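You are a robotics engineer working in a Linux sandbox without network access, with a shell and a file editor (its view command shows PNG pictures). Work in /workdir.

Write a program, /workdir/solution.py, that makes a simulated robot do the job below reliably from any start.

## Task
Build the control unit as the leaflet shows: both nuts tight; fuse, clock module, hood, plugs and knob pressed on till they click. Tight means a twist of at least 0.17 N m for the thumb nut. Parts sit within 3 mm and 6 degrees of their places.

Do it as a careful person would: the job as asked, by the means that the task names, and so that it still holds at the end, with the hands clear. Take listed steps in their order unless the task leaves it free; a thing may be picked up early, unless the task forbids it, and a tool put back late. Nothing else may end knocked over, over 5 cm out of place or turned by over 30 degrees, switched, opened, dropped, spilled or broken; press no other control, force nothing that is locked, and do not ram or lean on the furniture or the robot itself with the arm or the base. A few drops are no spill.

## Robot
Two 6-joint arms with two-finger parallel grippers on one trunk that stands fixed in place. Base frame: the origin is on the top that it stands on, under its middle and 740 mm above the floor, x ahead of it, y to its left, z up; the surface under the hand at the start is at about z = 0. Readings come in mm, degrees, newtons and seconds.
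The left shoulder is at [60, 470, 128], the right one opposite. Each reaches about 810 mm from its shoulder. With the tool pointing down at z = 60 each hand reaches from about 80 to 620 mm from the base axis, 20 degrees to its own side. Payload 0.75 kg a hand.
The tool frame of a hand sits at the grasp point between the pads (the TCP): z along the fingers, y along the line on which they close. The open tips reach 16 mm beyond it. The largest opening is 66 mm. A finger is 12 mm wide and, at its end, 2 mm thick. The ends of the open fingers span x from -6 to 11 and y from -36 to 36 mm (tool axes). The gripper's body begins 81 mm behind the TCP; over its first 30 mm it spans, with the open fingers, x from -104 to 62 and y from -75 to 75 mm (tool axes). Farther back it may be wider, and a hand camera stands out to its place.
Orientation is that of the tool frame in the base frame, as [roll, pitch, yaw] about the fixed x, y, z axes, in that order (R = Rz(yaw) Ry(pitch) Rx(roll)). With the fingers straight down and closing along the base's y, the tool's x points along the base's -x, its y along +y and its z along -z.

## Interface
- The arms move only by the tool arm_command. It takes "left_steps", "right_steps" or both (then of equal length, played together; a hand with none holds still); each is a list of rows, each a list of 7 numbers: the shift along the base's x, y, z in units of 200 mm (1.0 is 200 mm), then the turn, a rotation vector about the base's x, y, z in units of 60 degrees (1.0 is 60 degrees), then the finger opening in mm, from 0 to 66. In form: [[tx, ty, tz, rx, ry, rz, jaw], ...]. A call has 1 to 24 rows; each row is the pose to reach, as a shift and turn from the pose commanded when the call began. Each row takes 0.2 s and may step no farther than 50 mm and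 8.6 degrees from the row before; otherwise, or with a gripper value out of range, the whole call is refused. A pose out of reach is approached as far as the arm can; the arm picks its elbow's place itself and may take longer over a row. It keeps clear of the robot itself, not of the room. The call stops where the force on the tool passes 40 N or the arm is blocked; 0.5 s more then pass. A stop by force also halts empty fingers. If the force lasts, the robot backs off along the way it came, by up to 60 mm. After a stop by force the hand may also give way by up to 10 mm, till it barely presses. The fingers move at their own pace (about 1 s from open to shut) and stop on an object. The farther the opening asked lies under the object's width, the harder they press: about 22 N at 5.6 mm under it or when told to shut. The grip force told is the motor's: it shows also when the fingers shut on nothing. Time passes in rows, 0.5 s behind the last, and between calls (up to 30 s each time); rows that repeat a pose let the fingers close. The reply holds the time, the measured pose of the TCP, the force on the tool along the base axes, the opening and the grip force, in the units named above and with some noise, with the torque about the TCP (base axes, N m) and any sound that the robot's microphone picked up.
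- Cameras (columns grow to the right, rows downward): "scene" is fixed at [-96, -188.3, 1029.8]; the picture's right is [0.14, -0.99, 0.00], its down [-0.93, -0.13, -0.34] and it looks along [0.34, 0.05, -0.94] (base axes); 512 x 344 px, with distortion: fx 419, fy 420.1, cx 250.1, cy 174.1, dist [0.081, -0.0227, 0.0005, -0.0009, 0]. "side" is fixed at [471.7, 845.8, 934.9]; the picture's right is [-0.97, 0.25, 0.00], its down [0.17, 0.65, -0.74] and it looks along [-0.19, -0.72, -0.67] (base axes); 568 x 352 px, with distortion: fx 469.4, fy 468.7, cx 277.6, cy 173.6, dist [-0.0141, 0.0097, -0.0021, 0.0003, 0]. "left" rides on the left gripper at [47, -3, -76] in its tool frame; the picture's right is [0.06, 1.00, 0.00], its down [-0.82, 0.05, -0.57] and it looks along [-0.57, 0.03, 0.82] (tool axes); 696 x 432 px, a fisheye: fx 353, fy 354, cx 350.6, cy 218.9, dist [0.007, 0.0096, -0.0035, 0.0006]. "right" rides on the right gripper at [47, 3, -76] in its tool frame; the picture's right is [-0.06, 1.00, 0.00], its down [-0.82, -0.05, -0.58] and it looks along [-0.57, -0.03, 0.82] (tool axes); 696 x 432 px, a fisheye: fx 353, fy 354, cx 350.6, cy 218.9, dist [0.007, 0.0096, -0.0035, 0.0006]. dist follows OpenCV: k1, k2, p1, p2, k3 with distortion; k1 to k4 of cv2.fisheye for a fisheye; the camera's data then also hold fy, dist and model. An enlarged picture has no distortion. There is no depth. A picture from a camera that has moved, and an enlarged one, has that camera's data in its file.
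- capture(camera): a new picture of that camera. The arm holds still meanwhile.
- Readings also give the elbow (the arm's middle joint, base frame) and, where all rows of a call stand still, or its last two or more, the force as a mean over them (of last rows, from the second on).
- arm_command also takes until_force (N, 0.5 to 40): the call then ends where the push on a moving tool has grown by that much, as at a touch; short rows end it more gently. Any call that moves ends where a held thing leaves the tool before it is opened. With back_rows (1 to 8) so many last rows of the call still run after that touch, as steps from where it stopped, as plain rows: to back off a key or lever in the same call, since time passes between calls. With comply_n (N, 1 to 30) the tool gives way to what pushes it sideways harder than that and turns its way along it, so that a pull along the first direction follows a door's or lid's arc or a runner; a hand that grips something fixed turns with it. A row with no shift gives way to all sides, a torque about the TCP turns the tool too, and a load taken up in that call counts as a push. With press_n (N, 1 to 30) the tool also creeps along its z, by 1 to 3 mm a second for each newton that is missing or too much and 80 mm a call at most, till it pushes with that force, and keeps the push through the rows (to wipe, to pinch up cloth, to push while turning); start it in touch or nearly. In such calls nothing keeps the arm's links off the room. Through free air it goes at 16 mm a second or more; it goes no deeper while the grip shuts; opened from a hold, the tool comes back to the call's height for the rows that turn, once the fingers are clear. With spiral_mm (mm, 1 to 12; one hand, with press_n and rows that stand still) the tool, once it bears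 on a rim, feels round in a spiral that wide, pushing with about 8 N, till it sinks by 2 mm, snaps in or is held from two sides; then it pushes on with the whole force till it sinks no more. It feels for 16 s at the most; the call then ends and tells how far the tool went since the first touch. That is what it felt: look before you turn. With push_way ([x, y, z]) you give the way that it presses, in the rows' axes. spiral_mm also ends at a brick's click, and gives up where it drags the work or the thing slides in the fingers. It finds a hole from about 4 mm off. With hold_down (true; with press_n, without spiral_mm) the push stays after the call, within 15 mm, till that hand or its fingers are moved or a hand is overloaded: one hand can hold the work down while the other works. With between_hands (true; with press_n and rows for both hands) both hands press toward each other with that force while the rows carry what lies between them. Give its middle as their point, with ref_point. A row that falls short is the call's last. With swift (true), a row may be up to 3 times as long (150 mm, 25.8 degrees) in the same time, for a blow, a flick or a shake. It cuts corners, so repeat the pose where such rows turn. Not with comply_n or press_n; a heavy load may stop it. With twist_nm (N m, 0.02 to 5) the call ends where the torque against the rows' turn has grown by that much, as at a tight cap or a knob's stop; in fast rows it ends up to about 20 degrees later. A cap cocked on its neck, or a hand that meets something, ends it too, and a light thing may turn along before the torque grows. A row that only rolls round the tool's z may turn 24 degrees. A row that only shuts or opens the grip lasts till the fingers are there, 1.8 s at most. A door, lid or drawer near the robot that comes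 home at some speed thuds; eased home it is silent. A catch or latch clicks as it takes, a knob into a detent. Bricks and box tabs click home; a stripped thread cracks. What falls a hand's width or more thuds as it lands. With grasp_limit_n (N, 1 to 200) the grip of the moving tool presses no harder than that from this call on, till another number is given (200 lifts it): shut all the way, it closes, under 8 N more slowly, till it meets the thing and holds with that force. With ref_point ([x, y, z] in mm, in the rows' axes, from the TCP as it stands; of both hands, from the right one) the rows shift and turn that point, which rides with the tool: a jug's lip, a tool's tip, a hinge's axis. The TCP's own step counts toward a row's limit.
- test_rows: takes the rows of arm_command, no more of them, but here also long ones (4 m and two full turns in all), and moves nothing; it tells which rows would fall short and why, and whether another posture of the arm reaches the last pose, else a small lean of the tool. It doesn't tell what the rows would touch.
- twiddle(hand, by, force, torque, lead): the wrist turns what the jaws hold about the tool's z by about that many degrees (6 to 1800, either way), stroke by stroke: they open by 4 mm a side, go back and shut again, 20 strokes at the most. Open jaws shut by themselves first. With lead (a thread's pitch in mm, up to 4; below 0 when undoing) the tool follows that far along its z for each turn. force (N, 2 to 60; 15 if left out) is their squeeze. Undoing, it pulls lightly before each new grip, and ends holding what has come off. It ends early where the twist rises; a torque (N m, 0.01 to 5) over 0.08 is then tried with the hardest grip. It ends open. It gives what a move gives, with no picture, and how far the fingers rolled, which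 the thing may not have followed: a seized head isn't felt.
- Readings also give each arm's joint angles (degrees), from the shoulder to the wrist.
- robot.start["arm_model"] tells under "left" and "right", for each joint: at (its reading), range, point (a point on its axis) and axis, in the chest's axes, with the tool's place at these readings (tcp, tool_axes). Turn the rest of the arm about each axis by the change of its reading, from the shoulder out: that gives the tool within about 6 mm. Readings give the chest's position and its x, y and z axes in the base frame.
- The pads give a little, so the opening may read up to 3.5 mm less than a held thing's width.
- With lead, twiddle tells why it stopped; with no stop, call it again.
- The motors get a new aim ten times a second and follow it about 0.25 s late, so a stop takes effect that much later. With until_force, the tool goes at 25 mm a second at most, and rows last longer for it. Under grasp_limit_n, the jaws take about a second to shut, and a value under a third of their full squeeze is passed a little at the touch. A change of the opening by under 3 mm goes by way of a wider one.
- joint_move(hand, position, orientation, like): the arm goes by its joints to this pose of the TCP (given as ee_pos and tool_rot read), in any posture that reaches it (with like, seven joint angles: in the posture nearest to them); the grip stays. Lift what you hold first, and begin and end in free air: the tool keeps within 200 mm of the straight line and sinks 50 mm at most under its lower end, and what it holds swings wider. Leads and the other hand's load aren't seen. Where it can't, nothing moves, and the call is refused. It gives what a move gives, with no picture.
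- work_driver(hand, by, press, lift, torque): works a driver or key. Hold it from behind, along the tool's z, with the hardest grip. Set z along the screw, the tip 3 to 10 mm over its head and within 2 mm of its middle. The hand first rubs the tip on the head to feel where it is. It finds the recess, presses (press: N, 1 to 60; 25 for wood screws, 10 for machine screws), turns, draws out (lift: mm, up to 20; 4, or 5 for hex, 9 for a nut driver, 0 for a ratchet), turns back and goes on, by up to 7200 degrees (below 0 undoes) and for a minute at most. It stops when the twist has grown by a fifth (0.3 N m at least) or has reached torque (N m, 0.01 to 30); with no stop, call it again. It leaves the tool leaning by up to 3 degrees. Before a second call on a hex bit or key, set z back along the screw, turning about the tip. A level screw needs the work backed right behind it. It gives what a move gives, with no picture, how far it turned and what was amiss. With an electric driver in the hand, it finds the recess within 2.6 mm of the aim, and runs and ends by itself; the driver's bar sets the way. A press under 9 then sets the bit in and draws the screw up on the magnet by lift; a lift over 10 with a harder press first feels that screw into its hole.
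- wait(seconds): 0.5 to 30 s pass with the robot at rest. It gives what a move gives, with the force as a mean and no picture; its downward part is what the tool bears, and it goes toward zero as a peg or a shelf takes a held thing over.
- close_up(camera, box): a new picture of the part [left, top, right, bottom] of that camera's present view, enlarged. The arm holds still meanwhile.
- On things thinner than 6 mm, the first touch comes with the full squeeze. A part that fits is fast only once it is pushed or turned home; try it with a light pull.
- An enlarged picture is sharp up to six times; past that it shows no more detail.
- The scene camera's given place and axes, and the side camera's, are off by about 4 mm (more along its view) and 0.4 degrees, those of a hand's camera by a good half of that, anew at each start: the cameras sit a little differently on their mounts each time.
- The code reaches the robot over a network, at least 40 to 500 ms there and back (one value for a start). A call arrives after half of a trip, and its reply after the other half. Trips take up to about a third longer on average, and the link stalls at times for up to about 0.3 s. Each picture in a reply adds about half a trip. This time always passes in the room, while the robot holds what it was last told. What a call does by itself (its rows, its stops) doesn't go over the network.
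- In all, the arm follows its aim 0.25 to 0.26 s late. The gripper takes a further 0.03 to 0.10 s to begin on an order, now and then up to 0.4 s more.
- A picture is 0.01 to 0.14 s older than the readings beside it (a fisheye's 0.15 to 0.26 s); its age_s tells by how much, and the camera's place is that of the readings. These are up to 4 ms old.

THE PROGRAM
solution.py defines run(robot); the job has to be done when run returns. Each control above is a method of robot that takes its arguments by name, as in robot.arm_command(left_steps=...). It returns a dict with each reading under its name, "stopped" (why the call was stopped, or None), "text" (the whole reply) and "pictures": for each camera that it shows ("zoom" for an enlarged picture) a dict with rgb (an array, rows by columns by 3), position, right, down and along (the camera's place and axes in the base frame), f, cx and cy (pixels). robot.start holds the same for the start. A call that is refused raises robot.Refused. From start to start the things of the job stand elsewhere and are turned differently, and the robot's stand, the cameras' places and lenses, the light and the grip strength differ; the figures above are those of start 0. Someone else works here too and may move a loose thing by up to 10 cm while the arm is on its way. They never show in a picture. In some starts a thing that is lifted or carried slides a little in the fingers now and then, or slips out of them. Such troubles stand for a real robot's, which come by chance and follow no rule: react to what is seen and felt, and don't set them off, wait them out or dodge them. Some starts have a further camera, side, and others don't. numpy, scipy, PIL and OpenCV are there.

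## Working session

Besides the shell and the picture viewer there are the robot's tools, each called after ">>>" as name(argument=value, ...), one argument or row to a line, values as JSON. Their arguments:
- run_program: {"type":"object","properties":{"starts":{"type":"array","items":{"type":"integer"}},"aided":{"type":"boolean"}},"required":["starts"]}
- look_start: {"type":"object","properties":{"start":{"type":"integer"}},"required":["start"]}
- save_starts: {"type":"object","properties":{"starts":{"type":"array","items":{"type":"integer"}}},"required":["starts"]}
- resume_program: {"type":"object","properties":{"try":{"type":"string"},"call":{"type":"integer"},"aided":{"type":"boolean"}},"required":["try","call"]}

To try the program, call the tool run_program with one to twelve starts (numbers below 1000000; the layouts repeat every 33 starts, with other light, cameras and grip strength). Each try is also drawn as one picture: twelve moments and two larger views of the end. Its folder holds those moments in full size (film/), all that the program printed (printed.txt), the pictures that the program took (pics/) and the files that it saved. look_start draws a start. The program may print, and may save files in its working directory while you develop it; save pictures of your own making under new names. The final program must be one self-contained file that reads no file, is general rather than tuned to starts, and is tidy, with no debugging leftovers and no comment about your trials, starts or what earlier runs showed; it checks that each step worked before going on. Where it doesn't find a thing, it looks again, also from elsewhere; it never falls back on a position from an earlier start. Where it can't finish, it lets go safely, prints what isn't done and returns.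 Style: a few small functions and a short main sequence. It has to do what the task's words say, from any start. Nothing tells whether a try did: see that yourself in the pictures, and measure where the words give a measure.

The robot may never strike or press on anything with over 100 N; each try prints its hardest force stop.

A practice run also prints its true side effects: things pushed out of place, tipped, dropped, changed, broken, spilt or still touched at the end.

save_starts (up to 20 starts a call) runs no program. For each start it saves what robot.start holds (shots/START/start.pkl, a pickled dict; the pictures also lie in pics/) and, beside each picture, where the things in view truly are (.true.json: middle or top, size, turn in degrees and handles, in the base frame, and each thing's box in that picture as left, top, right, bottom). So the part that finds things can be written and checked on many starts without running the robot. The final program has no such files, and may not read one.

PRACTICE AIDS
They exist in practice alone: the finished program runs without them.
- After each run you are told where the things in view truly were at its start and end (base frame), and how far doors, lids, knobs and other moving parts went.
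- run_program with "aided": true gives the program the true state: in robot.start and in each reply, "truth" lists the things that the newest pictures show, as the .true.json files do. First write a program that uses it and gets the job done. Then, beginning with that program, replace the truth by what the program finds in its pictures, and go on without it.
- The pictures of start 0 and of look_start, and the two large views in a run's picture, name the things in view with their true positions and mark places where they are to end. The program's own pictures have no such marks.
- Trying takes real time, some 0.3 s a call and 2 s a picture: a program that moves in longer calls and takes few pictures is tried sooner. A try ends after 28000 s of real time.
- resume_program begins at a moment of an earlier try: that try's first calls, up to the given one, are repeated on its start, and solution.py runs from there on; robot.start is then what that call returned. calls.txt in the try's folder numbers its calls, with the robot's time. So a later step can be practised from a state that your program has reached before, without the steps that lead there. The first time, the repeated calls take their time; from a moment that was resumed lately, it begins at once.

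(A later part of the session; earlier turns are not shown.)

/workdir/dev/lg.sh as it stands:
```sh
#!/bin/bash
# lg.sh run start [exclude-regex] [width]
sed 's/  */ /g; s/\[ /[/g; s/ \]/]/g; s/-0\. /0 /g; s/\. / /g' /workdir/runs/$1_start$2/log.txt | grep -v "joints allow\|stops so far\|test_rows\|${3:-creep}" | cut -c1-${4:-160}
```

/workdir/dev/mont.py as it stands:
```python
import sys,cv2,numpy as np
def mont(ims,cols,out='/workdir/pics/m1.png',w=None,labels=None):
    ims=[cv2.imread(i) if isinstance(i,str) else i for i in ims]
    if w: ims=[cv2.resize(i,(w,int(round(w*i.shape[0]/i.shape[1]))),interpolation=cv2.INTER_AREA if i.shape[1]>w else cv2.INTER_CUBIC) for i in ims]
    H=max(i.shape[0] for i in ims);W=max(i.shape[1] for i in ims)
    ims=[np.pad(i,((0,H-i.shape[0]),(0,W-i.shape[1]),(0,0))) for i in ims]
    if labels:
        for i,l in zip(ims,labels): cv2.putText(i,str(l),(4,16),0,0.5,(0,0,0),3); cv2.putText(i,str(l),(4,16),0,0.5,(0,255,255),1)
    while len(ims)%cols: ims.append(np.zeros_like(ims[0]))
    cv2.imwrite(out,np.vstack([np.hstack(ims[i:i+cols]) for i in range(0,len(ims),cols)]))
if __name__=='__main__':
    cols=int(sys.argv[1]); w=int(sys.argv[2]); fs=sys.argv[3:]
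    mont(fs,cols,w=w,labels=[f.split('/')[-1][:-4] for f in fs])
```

>>> run_program(
  starts=[20,21,22,23,24,25,26,27,28,29],
)

```text
start 20: the program ran to its end; ended at 2363 s after 1416 calls; force stops 0; side effects: none; picture: runs/034_start20/film.png
truly, at the start (base frame, mm): control unit base middle [276.0, -65.0, 36.0], turned 117.0 degrees; supply board middle [230.0, -272.0, 22.0], turned -96.0 degrees; logic board middle [308.0, -280.0, 21.0], turned -96.0 degrees; display board middle [76.0, -300.0, 22.0], turned -50.0 degrees; spacer middle [412.0, -78.0, 11.0], turned 153.0 degrees; spacer middle [441.0, 130.0, 25.0], turned -127.0 degrees; spacer middle [177.0, 164.0, 11.0], turned -78.0 degrees; spacer middle [449.0, 64.0, 11.0], turned 9.0 degrees; thumb nut middle [257.0, 195.0, 21.0], turned -64.0 degrees; thumb nut middle [132.0, 185.0, 7.0], turned 61.0 degrees; blade fuse middle [422.0, -163.0, 3.0], turned 8.0 degrees; clock module middle [376.0, -138.0, 9.0], turned 69.0 degrees; terminal plug middle [50.0, 158.0, 13.0], turned 131.0 degrees; terminal plug middle [451.0, -55.0, 13.0], turned 42.0 degrees; control knob middle [159.0, 65.0, 8.0], turned 100.0 degrees; control unit hood middle [424.0, -405.0, 38.0], turned 98.0 degrees
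truly, at the end (base frame, mm): control unit base middle [203.0, -57.0, 36.0], turned 46.0 degrees; supply board middle [203.0, -57.0, 24.0], turned 46.0 degrees; logic board middle [203.0, -57.0, 47.0], turned 46.0 degrees; display board middle [203.0, -57.0, 78.0], turned 46.0 degrees; spacer middle [157.0, -100.0, 51.0], turned 110.0 degrees; spacer middle [244.0, -10.0, 28.0], turned 154.0 degrees; spacer middle [244.0, -11.0, 51.0], turned -43.0 degrees; spacer middle [157.0, -99.0, 28.0], turned -55.0 degrees; thumb nut middle [244.0, -11.0, 70.0], turned -141.0 degrees; thumb nut middle [157.0, -99.0, 70.0], turned -33.0 degrees; blade fuse middle [206.0, -49.0, 28.0], turned 46.0 degrees; clock module middle [203.0, -52.0, 51.0], turned 46.0 degrees; terminal plug middle [182.0, -59.0, 85.0], turned -134.0 degrees; terminal plug middle [206.0, -34.0, 85.0], turned 46.0 degrees; control knob middle [224.0, -52.0, 92.0], turned 114.0 degrees; control unit hood middle [203.0, -57.0, 45.0], turned 46.0 degrees
calibration [[ 0.32  0.13 -0.11 -0.04  0.83  4.76 -1.56  2.06  1.95 -0.13 -0.09 -0.05  0.4   0.14  0.27]
 [ 0.47  0.19  0.03 -0.57 -1.28  2.55 -2.13  0.2  -1.67  0.03 -0.05 -0.02 -0.4  -0.14 -0.27]] 2302 3938
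supply board: the right arm was stopped: stopped in row 20 (right hand): the held thing left the tool; the commanded pose is now the measured one
spacer: the spacer is not where it was
spacer: the unit is not where it was
spacer: the spacer is not where it was
spacer: the spacer is not where it was
nut: the unit is not where it was
The control unit is built.

start 21: the program ran to its end; ended at 1749 s after 1040 calls; force stops 0; side effects: none; picture: runs/034_start21/film.png
truly, at the start (base frame, mm): control unit base middle [279.0, -12.0, 36.0], turned -157.0 degrees; supply board middle [318.0, -195.0, 22.0], turned -92.0 degrees; logic board middle [429.0, -295.0, 17.0], turned -74.0 degrees; display board middle [170.0, -217.0, 23.0], turned -169.0 degrees; spacer middle [433.0, 294.0, 11.0], turned -82.0 degrees; spacer middle [272.0, 300.0, 7.0], turned -5.0 degrees; spacer middle [384.0, 200.0, 25.0], turned -59.0 degrees; spacer middle [155.0, 214.0, 11.0], turned -133.0 degrees; thumb nut middle [212.0, 198.0, 12.0], turned 88.0 degrees; thumb nut middle [127.0, 64.0, 7.0], turned 73.0 degrees; blade fuse middle [153.0, 253.0, 3.0], turned 146.0 degrees; clock module middle [461.0, 87.0, 9.0], turned -156.0 degrees; terminal plug middle [155.0, 155.0, 13.0], turned -131.0 degrees; terminal plug middle [447.0, -96.0, 13.0], turned -38.0 degrees; control knob middle [463.0, 32.0, 8.0], turned 126.0 degrees; control unit hood middle [280.0, -405.0, 38.0], turned -110.0 degrees
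truly, at the end (base frame, mm): control unit base middle [257.0, 33.0, 36.0], turned -174.0 degrees; supply board middle [257.0, 33.0, 24.0], turned -175.0 degrees; logic board middle [257.0, 33.0, 47.0], turned -175.0 degrees; display board middle [257.0, 33.0, 78.0], turned -174.0 degrees; spacer middle [196.0, 24.0, 51.0], turned -146.0 degrees; spacer middle [320.0, 36.0, 28.0], turned 6.0 degrees; spacer middle [320.0, 37.0, 51.0], turned -70.0 degrees; spacer middle [197.0, 24.0, 28.0], turned -71.0 degrees; thumb nut middle [196.0, 24.0, 70.0], turned 139.0 degrees; thumb nut middle [319.0, 36.0, 70.0], turned 18.0 degrees; blade fuse middle [249.0, 30.0, 28.0], turned -175.0 degrees; clock module middle [254.0, 30.0, 51.0], turned -175.0 degrees; terminal plug middle [274.0, 21.0, 85.0], turned -174.0 degrees; terminal plug middle [240.0, 18.0, 85.0], turned 5.0 degrees; control knob middle [237.0, 42.0, 92.0], turned 91.0 degrees; control unit hood middle [257.0, 33.0, 45.0], turned -175.0 degrees
calibration [[-0.68 -0.14  0.21  1.65 -1.46  0.38 -0.57 -0.46  1.38  0.02 -0.15 -0.1  -0.61  0.3  -0.26]
 [-0.55  0.13  0.09  1.49 -0.59  1.09 -1.37 -0.27  0.42  0.07 -0.11 -0.06  0.61 -0.3   0.26]] 2494 4237
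The control unit is built.

start 22: the program ran to its end; ended at 1093 s after 639 calls; force stops 0; side effects: unit middle is still touched; picture: runs/034_start22/film.png
truly, at the start (base frame, mm): control unit base middle [225.0, -57.0, 36.0], turned 32.0 degrees; supply board middle [286.0, -312.0, 22.0], turned 31.0 degrees; logic board middle [392.0, -41.0, 8.0], turned 66.0 degrees; display board middle [65.0, -277.0, 25.0], turned 138.0 degrees; spacer middle [285.0, 225.0, 11.0], turned 58.0 degrees; spacer middle [167.0, 114.0, 11.0], turned 31.0 degrees; spacer middle [185.0, 156.0, 11.0], turned 53.0 degrees; spacer middle [467.0, 118.0, 11.0], turned 125.0 degrees; thumb nut middle [348.0, 80.0, 21.0], turned 106.0 degrees; thumb nut middle [396.0, 187.0, 21.0], turned 1.0 degrees; blade fuse middle [157.0, 240.0, 3.0], turned 4.0 degrees; clock module middle [533.0, 164.0, 9.0], turned -43.0 degrees; terminal plug middle [458.0, 79.0, 13.0], turned -38.0 degrees; terminal plug middle [483.0, 156.0, 13.0], turned -157.0 degrees; control knob middle [187.0, 47.0, 8.0], turned -155.0 degrees; control unit hood middle [336.0, -500.0, 38.0], turned 143.0 degrees
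truly, at the end (base frame, mm): control unit base middle [225.0, -56.0, 36.0], turned 32.0 degrees; supply board middle [225.0, -57.0, 24.0], turned 32.0 degrees; logic board middle [119.0, -11.0, 32.0], turned 1.0 degrees; display board middle [65.0, -277.0, 25.0], turned 138.0 degrees; spacer middle [276.0, -21.0, 28.0], turned 67.0 degrees; spacer middle [170.0, -86.0, 28.0], turned 89.0 degrees; spacer middle [185.0, 156.0, 11.0], turned 53.0 degrees; spacer middle [467.0, 118.0, 11.0], turned 125.0 degrees; thumb nut middle [348.0, 80.0, 21.0], turned 106.0 degrees; thumb nut middle [396.0, 187.0, 21.0], turned 1.0 degrees; blade fuse middle [230.0, -50.0, 28.0], turned 32.0 degrees; clock module middle [124.0, -8.0, 35.0], turned -179.0 degrees; terminal plug middle [458.0, 79.0, 13.0], turned -38.0 degrees; terminal plug middle [483.0, 156.0, 13.0], turned -157.0 degrees; control knob middle [187.0, 47.0, 8.0], turned -155.0 degrees; control unit hood middle [336.0, -500.0, 38.0], turned 143.0 degrees
calibration [[ 0.77  0.18 -0.53 -2.1  -1.03  1.58  0.64 -0.9  -3.9   0.07 -0.32 -0.21  0.46  0.32  0.78]
 [ 0.16  0.04 -0.24 -0.65 -1.16 -1.46  2.16  0.28  2.3   0.23 -0.04 -0.04 -0.46 -0.32 -0.78]] 2673 4203
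spacer: the spacer is not where it was
clock module: the unit is not where it was
clock module: the unit is not where it was
clock module: the unit is not where it was
clock module: the unit is not where it was
Not done: clock module, spacer, spacer, display board, nut, nut, hood, green plug, orange plug, knob

start 23: the program ran to its end; ended at 1692 s after 1083 calls; force stops 0; side effects: none; picture: runs/034_start23/film.png
truly, at the start (base frame, mm): control unit base middle [146.0, -131.0, 36.0], turned 78.0 degrees; supply board middle [321.0, -255.0, 22.0], turned -87.0 degrees; logic board middle [399.0, -251.0, 21.0], turned -87.0 degrees; display board middle [243.0, -260.0, 29.0], turned -87.0 degrees; spacer middle [418.0, 224.0, 7.0], turned 1.0 degrees; spacer middle [236.0, -155.0, 11.0], turned -4.0 degrees; spacer middle [146.0, 226.0, 11.0], turned 171.0 degrees; spacer middle [240.0, 238.0, 11.0], turned -5.0 degrees; thumb nut middle [329.0, -132.0, 7.0], turned -77.0 degrees; thumb nut middle [277.0, 0.0, 7.0], turned 113.0 degrees; blade fuse middle [385.0, -6.0, 3.0], turned -122.0 degrees; clock module middle [381.0, -100.0, 9.0], turned 119.0 degrees; terminal plug middle [75.0, 180.0, 13.0], turned 178.0 degrees; terminal plug middle [271.0, -91.0, 13.0], turned -37.0 degrees; control knob middle [325.0, 227.0, 8.0], turned 163.0 degrees; control unit hood middle [382.0, -523.0, 38.0], turned 28.0 degrees
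truly, at the end (base frame, mm): control unit base middle [144.0, -130.0, 36.0], turned 69.0 degrees; supply board middle [144.0, -131.0, 24.0], turned 69.0 degrees; logic board middle [144.0, -131.0, 47.0], turned 69.0 degrees; display board middle [144.0, -131.0, 78.0], turned 69.0 degrees; spacer middle [164.0, -72.0, 28.0], turned 129.0 degrees; spacer middle [164.0, -71.0, 51.0], turned 13.0 degrees; spacer middle [119.0, -187.0, 51.0], turned 172.0 degrees; spacer middle [119.0, -187.0, 28.0], turned -52.0 degrees; thumb nut middle [119.0, -187.0, 70.0], turned -67.0 degrees; thumb nut middle [163.0, -72.0, 70.0], turned 55.0 degrees; blade fuse middle [144.0, -122.0, 27.0], turned -111.0 degrees; clock module middle [143.0, -126.0, 51.0], turned 69.0 degrees; terminal plug middle [125.0, -140.0, 85.0], turned 69.0 degrees; terminal plug middle [138.0, -108.0, 85.0], turned 69.0 degrees; control knob middle [161.0, -117.0, 92.0], turned 30.0 degrees; control unit hood middle [144.0, -130.0, 45.0], turned 69.0 degrees
calibration [[ 0.94 -0.26 -0.05 -4.35 -1.93 -2.08  1.91  0.37  0.51  0.24 -0.21 -0.17 -0.14  2.61 -0.73]
 [-1.21 -0.18 -0.07  2.72  0.49 -1.16 -1.99  0.79  2.93  0.16 -0.26 -0.2   0.14 -2.61  0.73]] 2411 4328
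fuse: the fuse is not where it was
The control unit is built.

start 24: the program ran to its end; ended at 1954 s after 1019 calls; force stops 0; side effects: none; picture: runs/034_start24/film.png
truly, at the start (base frame, mm): control unit base middle [257.0, -36.0, 36.0], turned -87.0 degrees; supply board middle [231.0, -273.0, 22.0], turned -86.0 degrees; logic board middle [341.0, -301.0, 20.0], turned 74.0 degrees; display board middle [98.0, -194.0, 16.0], turned -96.0 degrees; spacer middle [366.0, -64.0, 11.0], turned 79.0 degrees; spacer middle [398.0, 224.0, 25.0], turned 14.0 degrees; spacer middle [330.0, 14.0, 11.0], turned -12.0 degrees; spacer middle [322.0, -148.0, 11.0], turned 151.0 degrees; thumb nut middle [92.0, 81.0, 7.0], turned -55.0 degrees; thumb nut middle [452.0, 79.0, 12.0], turned 43.0 degrees; blade fuse middle [330.0, -85.0, 3.0], turned -61.0 degrees; clock module middle [121.0, -77.0, 9.0], turned -46.0 degrees; terminal plug middle [315.0, -45.0, 13.0], turned 90.0 degrees; terminal plug middle [173.0, 126.0, 13.0], turned 18.0 degrees; control knob middle [169.0, -34.0, 8.0], turned -51.0 degrees; control unit hood middle [257.0, -513.0, 38.0], turned -44.0 degrees
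truly, at the end (base frame, mm): control unit base middle [245.0, -41.0, 36.0], turned -107.0 degrees; supply board middle [245.0, -42.0, 24.0], turned -107.0 degrees; logic board middle [245.0, -41.0, 47.0], turned -107.0 degrees; display board middle [245.0, -41.0, 78.0], turned -107.0 degrees; spacer middle [230.0, -101.0, 28.0], turned 71.0 degrees; spacer middle [267.0, 17.0, 28.0], turned -19.0 degrees; spacer middle [230.0, -101.0, 51.0], turned 9.0 degrees; spacer middle [267.0, 17.0, 51.0], turned 179.0 degrees; thumb nut middle [266.0, 17.0, 70.0], turned -65.0 degrees; thumb nut middle [229.0, -101.0, 70.0], turned 34.0 degrees; blade fuse middle [246.0, -50.0, 28.0], turned 73.0 degrees; clock module middle [247.0, -45.0, 51.0], turned -109.0 degrees; terminal plug middle [263.0, -31.0, 85.0], turned 73.0 degrees; terminal plug middle [253.0, -63.0, 86.0], turned 73.0 degrees; control knob middle [229.0, -56.0, 92.0], turned -66.0 degrees; control unit hood middle [245.0, -41.0, 45.0], turned -108.0 degrees
calibration [[ 0.69 -0.38 -0.3  -2.55 -0.52 -2.07 -2.92  1.27  3.88  0.15 -0.16 -0.14  0.52  0.71  1.15]
 [ 0.34 -0.12 -0.44 -1.29 -0.19 -0.28  2.6  -0.7   0.31  0.07  0.    0.01 -0.52 -0.71 -1.15]] 2693 4410
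The control unit is built.

start 25: the program ran to its end; ended at 1850 s after 1058 calls; force stops 0; side effects: none; picture: runs/034_start25/film.png
truly, at the start (base frame, mm): control unit base middle [216.0, -76.0, 36.0], turned 178.0 degrees; supply board middle [393.0, -230.0, 22.0], turned -96.0 degrees; logic board middle [327.0, -492.0, 8.0], turned 13.0 degrees; display board middle [235.0, -283.0, 29.0], turned -63.0 degrees; spacer middle [454.0, 240.0, 11.0], turned 15.0 degrees; spacer middle [341.0, 130.0, 25.0], turned 88.0 degrees; spacer middle [363.0, -45.0, 11.0], turned 92.0 degrees; spacer middle [148.0, 33.0, 11.0], turned 34.0 degrees; thumb nut middle [405.0, 169.0, 21.0], turned -80.0 degrees; thumb nut middle [396.0, -101.0, 7.0], turned -179.0 degrees; blade fuse middle [169.0, 76.0, 3.0], turned -159.0 degrees; clock module middle [329.0, 24.0, 9.0], turned -139.0 degrees; terminal plug middle [132.0, 197.0, 13.0], turned -143.0 degrees; terminal plug middle [407.0, -45.0, 13.0], turned -153.0 degrees; control knob middle [265.0, -146.0, 8.0], turned 107.0 degrees; control unit hood middle [315.0, -405.0, 38.0], turned 0.0 degrees
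truly, at the end (base frame, mm): control unit base middle [207.0, -84.0, 36.0], turned 165.0 degrees; supply board middle [207.0, -84.0, 24.0], turned 164.0 degrees; logic board middle [207.0, -84.0, 47.0], turned 165.0 degrees; display board middle [207.0, -84.0, 78.0], turned 165.0 degrees; spacer middle [147.0, -70.0, 51.0], turned 6.0 degrees; spacer middle [267.0, -103.0, 28.0], turned 22.0 degrees; spacer middle [146.0, -70.0, 28.0], turned 122.0 degrees; spacer middle [267.0, -103.0, 51.0], turned -14.0 degrees; thumb nut middle [147.0, -70.0, 70.0], turned -122.0 degrees; thumb nut middle [266.0, -103.0, 70.0], turned 133.0 degrees; blade fuse middle [199.0, -85.0, 27.0], turned -16.0 degrees; clock module middle [202.0, -86.0, 51.0], turned 165.0 degrees; terminal plug middle [218.0, -101.0, 85.0], turned -15.0 degrees; terminal plug middle [185.0, -92.0, 85.0], turned 165.0 degrees; control knob middle [191.0, -68.0, 92.0], turned -131.0 degrees; control unit hood middle [207.0, -84.0, 45.0], turned 165.0 degrees
calibration [[-0.05 -0.05 -0.21 -0.5  -0.57 -1.65  2.3   1.04 -2.87  0.34 -0.08 -0.08 -0.27  0.4   0.3 ]
 [-0.48 -0.21  0.08  0.87  0.17 -1.63 -1.87  0.85 -0.89  0.19  0.18  0.1   0.27 -0.4  -0.3 ]] 2134 3596
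nut: the nut is not where it was
The control unit is built.

start 26: the program ran to its end; ended at 1854 s after 1148 calls; force stops 0; side effects: none; picture: runs/034_start26/film.png
truly, at the start (base frame, mm): control unit base middle [396.0, -72.0, 36.0], turned -63.0 degrees; supply board middle [338.0, -267.0, 22.0], turned -93.0 degrees; logic board middle [445.0, -345.0, 19.0], turned -89.0 degrees; display board middle [199.0, -255.0, 19.0], turned -20.0 degrees; spacer middle [266.0, 44.0, 11.0], turned -140.0 degrees; spacer middle [153.0, 193.0, 11.0], turned 139.0 degrees; spacer middle [444.0, 85.0, 11.0], turned 129.0 degrees; spacer middle [233.0, 234.0, 7.0], turned -1.0 degrees; thumb nut middle [479.0, 190.0, 7.0], turned -16.0 degrees; thumb nut middle [95.0, 33.0, 7.0], turned 55.0 degrees; blade fuse middle [200.0, -33.0, 3.0], turned -164.0 degrees; clock module middle [271.0, -95.0, 9.0], turned 86.0 degrees; terminal plug middle [176.0, -73.0, 13.0], turned -102.0 degrees; terminal plug middle [533.0, 204.0, 13.0], turned 3.0 degrees; control knob middle [334.0, 74.0, 22.0], turned 43.0 degrees; control unit hood middle [270.0, -479.0, 38.0], turned 98.0 degrees
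truly, at the end (base frame, mm): control unit base middle [335.0, -103.0, 36.0], turned -88.0 degrees; supply board middle [334.0, -103.0, 24.0], turned -88.0 degrees; logic board middle [334.0, -104.0, 47.0], turned -88.0 degrees; display board middle [335.0, -103.0, 78.0], turned -89.0 degrees; spacer middle [339.0, -165.0, 28.0], turned 176.0 degrees; spacer middle [339.0, -165.0, 51.0], turned 92.0 degrees; spacer middle [336.0, -42.0, 51.0], turned 54.0 degrees; spacer middle [336.0, -41.0, 28.0], turned 122.0 degrees; thumb nut middle [339.0, -165.0, 70.0], turned -143.0 degrees; thumb nut middle [336.0, -41.0, 70.0], turned -50.0 degrees; blade fuse middle [337.0, -111.0, 29.0], turned 92.0 degrees; clock module middle [337.0, -108.0, 51.0], turned 91.0 degrees; terminal plug middle [348.0, -88.0, 85.0], turned -88.0 degrees; terminal plug middle [349.0, -122.0, 85.0], turned -88.0 degrees; control knob middle [324.0, -122.0, 92.0], turned -4.0 degrees; control unit hood middle [335.0, -103.0, 45.0], turned -88.0 degrees
calibration [[-0.33  0.31 -0.66 -0.79 -1.06  1.27  1.24  2.31 -2.35 -0.07 -0.34 -0.25 -0.88  1.86 -0.73]
 [-1.43 -0.16  0.69  3.03 -0.55 -1.59 -1.48  0.59  2.91  0.13 -0.03 -0.04  0.88 -1.86  0.73]] 2302 3759
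spacer: the unit is not where it was
nut: the unit is not where it was
The control unit is built.

start 27: the program ran to its end; ended at 2339 s after 1105 calls; force stops 0; side effects: none; picture: runs/034_start27/film.png
truly, at the start (base frame, mm): control unit base middle [309.0, 5.0, 36.0], turned -105.0 degrees; supply board middle [270.0, -209.0, 22.0], turned -85.0 degrees; logic board middle [356.0, -228.0, 21.0], turned 78.0 degrees; display board middle [163.0, -225.0, 29.0], turned 63.0 degrees; spacer middle [460.0, 273.0, 11.0], turned -115.0 degrees; spacer middle [465.0, 88.0, 11.0], turned 136.0 degrees; spacer middle [412.0, 281.0, 11.0], turned 34.0 degrees; spacer middle [442.0, 140.0, 11.0], turned -65.0 degrees; thumb nut middle [469.0, 32.0, 7.0], turned -65.0 degrees; thumb nut middle [217.0, 30.0, 7.0], turned 26.0 degrees; blade fuse middle [125.0, 83.0, 3.0], turned 121.0 degrees; clock module middle [188.0, 215.0, 7.0], turned -122.0 degrees; terminal plug middle [409.0, 34.0, 13.0], turned 68.0 degrees; terminal plug middle [116.0, 16.0, 13.0], turned 46.0 degrees; control knob middle [349.0, 206.0, 22.0], turned -45.0 degrees; control unit hood middle [273.0, -443.0, 38.0], turned 1.0 degrees
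truly, at the end (base frame, mm): control unit base middle [316.0, -2.0, 36.0], turned -126.0 degrees; supply board middle [316.0, -3.0, 24.0], turned -126.0 degrees; logic board middle [317.0, -2.0, 47.0], turned -126.0 degrees; display board middle [316.0, -2.0, 78.0], turned -126.0 degrees; spacer middle [356.0, 46.0, 28.0], turned -166.0 degrees; spacer middle [355.0, 46.0, 51.0], turned -28.0 degrees; spacer middle [282.0, -55.0, 51.0], turned -130.0 degrees; thumb nut middle [355.0, 46.0, 70.0], turned -117.0 degrees; thumb nut middle [282.0, -54.0, 70.0], turned -33.0 degrees; blade fuse middle [314.0, -11.0, 27.0], turned 54.0 degrees; clock module middle [317.0, -7.0, 52.0], turned 53.0 degrees; terminal plug middle [336.0, 2.0, 85.0], turned 55.0 degrees; terminal plug middle [316.0, -26.0, 85.0], turned 53.0 degrees; control knob middle [296.0, -11.0, 92.0], turned -24.0 degrees; control unit hood middle [316.0, -2.0, 45.0], turned -126.0 degrees; buzzer middle [295.0, 335.0, 16.0], turned 0.0 degrees
calibration [[ 0.04  0.27 -0.28 -0.1   0.74 -2.18  0.16  0.84  1.1   0.23 -0.09 -0.09  0.24 -0.76  0.16]
 [ 0.44  0.11  0.05 -1.11  0.02  1.99  0.88  2.17 -2.19  0.15 -0.06 -0.04 -0.24  0.76 -0.16]] 1718 3051
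nut: the nut is not where it was
hood: there is no way to grasp the hood
The control unit is built.

start 28: the program ran to its end; ended at 2382 s after 1191 calls; force stops 0; side effects: none; picture: runs/034_start28/film.png
truly, at the start (base frame, mm): control unit base middle [207.0, 5.0, 36.0], turned 9.0 degrees; supply board middle [308.0, -253.0, 22.0], turned -91.0 degrees; logic board middle [398.0, -281.0, 21.0], turned 102.0 degrees; display board middle [159.0, -213.0, 19.0], turned -27.0 degrees; spacer middle [317.0, 227.0, 7.0], turned -178.0 degrees; spacer middle [364.0, -158.0, 11.0], turned 139.0 degrees; spacer middle [376.0, -122.0, 11.0], turned -116.0 degrees; spacer middle [353.0, -6.0, 11.0], turned -170.0 degrees; thumb nut middle [363.0, 203.0, 21.0], turned 18.0 degrees; thumb nut middle [484.0, 217.0, 7.0], turned 94.0 degrees; blade fuse middle [432.0, 85.0, 3.0], turned -72.0 degrees; clock module middle [399.0, 38.0, 9.0], turned -5.0 degrees; terminal plug middle [166.0, 154.0, 7.0], turned -133.0 degrees; terminal plug middle [341.0, -68.0, 13.0], turned 70.0 degrees; control knob middle [154.0, -89.0, 8.0], turned -111.0 degrees; control unit hood middle [233.0, -438.0, 38.0], turned -112.0 degrees
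truly, at the end (base frame, mm): control unit base middle [197.0, 26.0, 36.0], turned 7.0 degrees; supply board middle [198.0, 25.0, 24.0], turned 7.0 degrees; logic board middle [197.0, 25.0, 47.0], turned 7.0 degrees; display board middle [198.0, 26.0, 78.0], turned 7.0 degrees; spacer middle [135.0, 20.0, 28.0], turned -157.0 degrees; spacer middle [258.0, 37.0, 51.0], turned 132.0 degrees; spacer middle [136.0, 20.0, 51.0], turned -82.0 degrees; spacer middle [258.0, 36.0, 28.0], turned -161.0 degrees; thumb nut middle [258.0, 37.0, 70.0], turned -145.0 degrees; thumb nut middle [136.0, 21.0, 70.0], turned -88.0 degrees; blade fuse middle [205.0, 29.0, 28.0], turned -173.0 degrees; clock module middle [200.0, 29.0, 51.0], turned 7.0 degrees; terminal plug middle [181.0, 38.0, 85.0], turned 7.0 degrees; terminal plug middle [215.0, 42.0, 85.0], turned 7.0 degrees; control knob middle [218.0, 17.0, 92.0], turned -75.0 degrees; control unit hood middle [197.0, 26.0, 45.0], turned 7.0 degrees
calibration [[-0.65  0.2  -0.31  4.03  1.14  0.1   4.7   0.11 -5.6   0.22 -0.25 -0.18 -0.53  0.66 -1.14]
 [-0.41 -0.44  0.02  3.79 -1.73 -4.   -4.3   1.84  2.92 -0.1   0.07 -0.01  0.53 -0.66  1.14]] 3160 4923
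green plug: the unit is not where it was
The control unit is built.

start 29: the program ran to its end; ended at 1933 s after 1124 calls; force stops 0; side effects: none; picture: runs/034_start29/film.png
truly, at the start (base frame, mm): control unit base middle [258.0, -77.0, 36.0], turned 78.0 degrees; supply board middle [301.0, -285.0, 22.0], turned -76.0 degrees; logic board middle [399.0, -270.0, 21.0], turned -95.0 degrees; display board middle [159.0, -227.0, 16.0], turned -95.0 degrees; spacer middle [167.0, 200.0, 11.0], turned -110.0 degrees; spacer middle [378.0, 71.0, 7.0], turned -178.0 degrees; spacer middle [460.0, -58.0, 11.0], turned -3.0 degrees; spacer middle [185.0, 265.0, 11.0], turned 35.0 degrees; thumb nut middle [381.0, -39.0, 7.0], turned -107.0 degrees; thumb nut middle [451.0, 104.0, 7.0], turned -46.0 degrees; blade fuse middle [336.0, -48.0, 3.0], turned 101.0 degrees; clock module middle [107.0, -83.0, 9.0], turned -31.0 degrees; terminal plug middle [353.0, -140.0, 13.0], turned -112.0 degrees; terminal plug middle [405.0, -92.0, 13.0], turned 173.0 degrees; control knob middle [368.0, 139.0, 22.0], turned 26.0 degrees; control unit hood middle [354.0, -511.0, 38.0], turned 55.0 degrees
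truly, at the end (base frame, mm): control unit base middle [205.0, -18.0, 36.0], turned -5.0 degrees; supply board middle [205.0, -18.0, 24.0], turned -5.0 degrees; logic board middle [204.0, -18.0, 47.0], turned -5.0 degrees; display board middle [205.0, -18.0, 78.0], turned -5.0 degrees; spacer middle [143.0, -9.0, 28.0], turned 146.0 degrees; spacer middle [267.0, -20.0, 51.0], turned -107.0 degrees; thumb nut middle [143.0, -10.0, 70.0], turned -157.0 degrees; thumb nut middle [267.0, -20.0, 70.0], turned -178.0 degrees; blade fuse middle [213.0, -15.0, 27.0], turned -5.0 degrees; clock module middle [208.0, -15.0, 51.0], turned 175.0 degrees; terminal plug middle [427.0, -127.0, 7.0], turned -151.0 degrees; terminal plug middle [225.0, -6.0, 85.0], turned 175.0 degrees; control knob middle [223.0, -31.0, 92.0], turned -6.0 degrees; control unit hood middle [205.0, -18.0, 45.0], turned -5.0 degrees; buzzer middle [295.0, 285.0, 16.0], turned 0.0 degrees; small capacitor middle [240.0, 285.0, 22.0], turned -90.0 degrees
calibration [[-0.31  0.23  0.28  1.54 -2.49  0.94 -1.69  0.79  0.58  0.02 -0.15 -0.11  0.39 -1.62  1.34]
 [ 1.09  0.39 -0.58 -2.96 -2.58 -3.21  0.19  0.76  1.14  0.12  0.04 -0.   -0.39  1.62 -1.34]] 2948 4522
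nut: the unit is not where it was
green plug: the green plug is not where it was
The control unit is built.
```

```bash
cd /workdir; dev/lg.sh 034 29 "creep\|bear" 170 | sed -n '/checkpoint 12/,/checkpoint 14/p'; echo; dev/lg.sh 034 22 "creep\|bear" 170 | sed -n '/checkpoint 4/,$p' | head -70
```

```text
checkpoint 12 call 945 clock 1627.20
examine right [0.1 0.6 -1.1 -0.6 0.2 -2.] tilt 0.68 0.62 0.62 o 0.78 [0 0 1.] [p113]
hover [0.2 -0.1 0 0 0 0.] 0.01 tilt 0.22 [0 -3.4 30.] [p114]
TROUBLE green plug: the green plug is not where it was 
survey tray:0.41 foam:0.43 rack:0.47 oran:0.49 gree:0.35 knob:0.35
track [0.6 -0.3 -1.5 -0.3 -0.1 0.1] -1.55 27 0.56 0.56 [p115]
placed [1.1 -4.8 0 -11 -0.8 -0.8] 0.45 0.25 [p116]
 close in 0.69 [0.6 0.2 2 0 -0.1 -0.2]
track [-0.6 -0.2 0 0 0.1 -0.] -1.59 1 0.79 0.79 [p117]
placed [-3 0.9 0.3 1.3 12.2 1.2] 0.45 0.27 [p118]
checkpoint 13 call 1036 clock 1801.30
examine right [-0.4 0.3 -1.5 0.8 0.7 179.2] tilt 0.66 0.56 0.58 o 0.74 [0 0 1.2] [p119]
hover [-0.5 -0.7 0 -0.1 0 -0.1] 0.92 tilt 0.15 [0 -3.4 30.] [p120]
shut [-1 -0.4 -0.1 -0.1 -0.3 0.1] 17.70 18.50
in hand [-0.2 0.8 0.9 0.5 0.4 -0.1] 0.88 17.70 [p121]
track [-0.1 0.1 -0.2 0.2 0 0.] -1.81 1 0.72 0.72 [p122]
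guide [0.1 -0.3 0 0 0 -0.1] 0.82
 close in 1.10 [0.3 -0.5 0.8 -0.5 -0.2 0.7]
 close in 0.95 [0.7 -0.7 1.5 0.8 -0.3 -0.1]
 close in 0.85 [1 -0.1 0.7 0.3 0.3 0.1]
in hand [0 -0.1 0.8 0.1 2.6 -0.2] 0.86 17.70 [p123]
probe [0.2 -0.5 4.7 -2.3 0.4 0.3] [5.7 5.6] [1.2, -1.3, 6.6]
 ** heard: snap
home -0.53 [1.7, 1.0, 15.8]
checkpoint 14 call 1080 clock 1865.30

checkpoint 4 call 321 clock 529.90
examine right [1.1 0.8 1.5 -1.2 -1.7 -0.1] tilt 1.30 0.36 o 0.48 [0 0 0.] [p32]
hover [-2 -1.9 0 -0.2 0.3 0.1] 0.73 tilt 12.18 [39.1 6 20.5] [p33]
shut [0 -0.1 0.7 0 0.3 0.] 17.70 18.40
in hand [0.1 0 0.4 -0.5 -0.1 -0.4] 0.82 17.60 [p34]
track [-1.3 0.2 0.2 0.1 0 -0.4] -0.48 1 0.71 0.71 [p35]
guide [-0.1 -0.1 0 0 0 -0.] 0.48
 close in 1.38 [-1 0 1.2 0.7 0 0.6]
 close in 1.02 [-0.5 0.5 -0.2 0.2 -0.1 0.6]
 close in 1.62 [0.6 -1.6 0.4 0.4 0.1 -0.2]
 close in 0.51 [-0.3 0.3 0.4 0.1 -0.2 0.2]
in hand [0 0 0 0.2 0 0.] 0.79 17.60 [p36]
probe [0 0 28.8 -0.2 -0.4 0.4] [4.9 4.4] [0.9, 0.4, 1.6]
home 1.15 [2.5, 2.1, 10.5]
track [0.1 -0.3 0.6 0 -0.2 0.2] 0.10 1 0.64 0.64 [p37]
placed [-0.2 -0.2 0.5 -0.3 0 0.] 0.62 0.49 [p38]
checkpoint 5 call 377 clock 605.60
examine left [-0.3 -0.6 0.3 1 0.3 -0.4] tilt 1.06 0.63 0.63 o 0.70 [0 0 -0.5] [p39]
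hover [-0.7 0.4 0 0 0 -0.2] 0.77 tilt 11.91 [5.5 0 23.6] [p40]
shut [0.5 0 -0.1 -0.3 0 0.1] 12.90 13.50
in hand [-1 -0.1 1.2 0.1 -2.9 -0.1] 0.80 12.90 [p41]
track [-1.3 -0.2 0 -0.1 0.2 -0.3] 0.07 27 0.57 0.57 [p42]
guide [-0.1 0 0 0 0 -0.] 0.60
 close in 1.83 [-0.4 1.5 0.2 0.4 0.2 0.3]
 close in 1.67 [1.5 0.4 4.4 -1.4 -0.2 0.2]
 close in 0.72 [0.2 -0.3 3.2 -0.6 -0.3 -0.4]
in hand [-1.1 0 0.7 0.1 -5 0.4] 0.83 12.90 [p43]
probe [3.4 1 1.5 1.3 -4.9 -0.6] [6 4.6] [-0.4, -1.1, 4.2]
in hand [0.3 0.1 0 0.2 1.7 -0.4] 0.83 12.90 [p44]
track [-2.4 5.4 -0.2 0.1 0 5.7] -0.14 27 0.06 0.14 [p45]
TROUBLE clock module: the unit is not where it was 
 ** heard: snap
down [-0.3 -0.1 19.3 -1.6 0.7 -0.3]
survey tray:0.40 foam:0.46 rack:0.56 hood:0.49 disp:0.51 gree:0.53 spac:0.49 spac:0.47 knob:0.45 oran:0.44 nut:0.39 nut:0.39 cloc:0.15
track [3.9 -4.8 -0.2 0.1 -0.1 -5.] -0.17 27 0.14 0.15 [p46]
TROUBLE clock module: the unit is not where it was 
survey tray:0.41 foam:0.46 rack:0.55 hood:0.52 disp:0.51 spac:0.51 gree:0.50 oran:0.48 spac:0.46 knob:0.41 nut:0.37 nut:0.35
track [1.7 0.6 -0.3 0.2 0 0.4] -0.23 27 0.17 0.17 [p47]
TROUBLE clock module: the unit is not where it was 
survey tray:0.40 foam:0.44 rack:0.53 hood:0.52 disp:0.52 gree:0.53 spac:0.49 spac:0.46 knob:0.45 oran:0.45 nut:0.38 nut:0.37 cloc:0.21
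track [4.7 -6 0 0.2 0 -5.4] 0.08 27 0.10 0.14 [p48]
TROUBLE clock module: the unit is not where it was 
```

```bash
cd /workdir && python3 dev/mont.py 3 480 runs/034_start22/p04[2345]*.jpg runs/034_start29/p11[68]*.jpg; grep -A12 "p42" runs/034_start22/log.txt | cut -c1-130; sed -n '/p42/,/TROUBLE/p' runs/034_start22/log.txt | tail -22 | cut -c1-130
```

```text
track [-1.3 -0.2 -0.  -0.1  0.2 -0.3] 0.07 27 0.57 0.57 [p42]
guide [-0.1  0.   0.  -0.   0.  -0. ] 0.60
  creep [  0.1   0.7 -19.2   0.4   0.2  -0.1] [-0.7  0.3]
  creep [ -0.   -0.4 -13.1   0.3   0.1  -0.1] [ 0.3 -0.2]
  creep [-0.1 -0.8 -8.9  0.3  0.1 -0.2] [ 0.8 -0.4]
  creep [ 0.6 -1.2 -2.4 -0.2 -0.1 -0.2] [1.4 0.2]
  creep [ 0.5 -1.7 -0.2 -0.4 -0.2 -0.3] [ 1.8 -0. ]
 close in 1.83 [-0.4  1.5  0.2  0.4  0.2  0.3]
  creep [  2.   -0.3 -17.5   0.5  -0.4  -0. ] [0.9 1.8]
  creep [  1.2   0.8 -17.5   0.9  -0.1   0.6] [-0.4  1.4]
  creep [ -0.9   0.1 -15.3   1.1   0.    0.5] [-0.4 -0.9]
  creep [-0.8 -1.2 -6.5  1.  -0.   0.1] [ 0.9 -1.2]
  creep [-1.6  0.2 -4.5  1.4  0.2 -0.2] [-0.7 -1.5]
  creep [  1.2   0.8 -17.5   0.9  -0.1   0.6] [-0.4  1.4]
  creep [ -0.9   0.1 -15.3   1.1   0.    0.5] [-0.4 -0.9]
  creep [-0.8 -1.2 -6.5  1.  -0.   0.1] [ 0.9 -1.2]
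  creep [-1.6  0.2 -4.5  1.4  0.2 -0.2] [-0.7 -1.5]
 close in 1.67 [ 1.5  0.4  4.4 -1.4 -0.2  0.2]
  creep [  1.1   1.2 -18.6  -0.   -0.3  -0.1] [-0.8  1.4]
  creep [  0.7   1.8 -16.4   0.3  -0.    0.5] [-1.5  1.2]
  creep [ 0.5 -0.2 -9.1  0.2  0.   0.6] [0.3 0.4]
  creep [-0.1  0.1 -6.8  0.3  0.1  0.5] [-0.1 -0. ]
  creep [-0.3  0.6 -3.2  0.6  0.3  0.4] [-0.6 -0.1]
 close in 0.72 [ 0.2 -0.3  3.2 -0.6 -0.3 -0.4]
  bear 6.60 [2.4, -5.5, 1.2] [ 0.9 -0.3]
  bear 1.99 [1.5, -5.1, 2.0] [0.1 0.3]
  bear 1.72 [0.3, -2.8, 3.0] [ 0.3 -0.5]
  bear 1.17 [2.2, -6.0, 8.5] [ 0.3 -0.4]
  bear 1.35 [-0.4, -0.7, 5.9] [-0.5  1.3]
  bear 0.20 [-0.4, -1.1, 4.2] [0.6 0.6]
in hand [-1.1 -0.   0.7  0.1 -5.   0.4] 0.83 12.90 [p43]
probe [ 3.4  1.   1.5  1.3 -4.9 -0.6] [6.  4.6] [-0.4, -1.1, 4.2]
in hand [ 0.3  0.1  0.   0.2  1.7 -0.4] 0.83 12.90 [p44]
track [-2.4  5.4 -0.2  0.1 -0.   5.7] -0.14 27 0.06 0.14 [p45]
TROUBLE clock module: the unit is not where it was 
```

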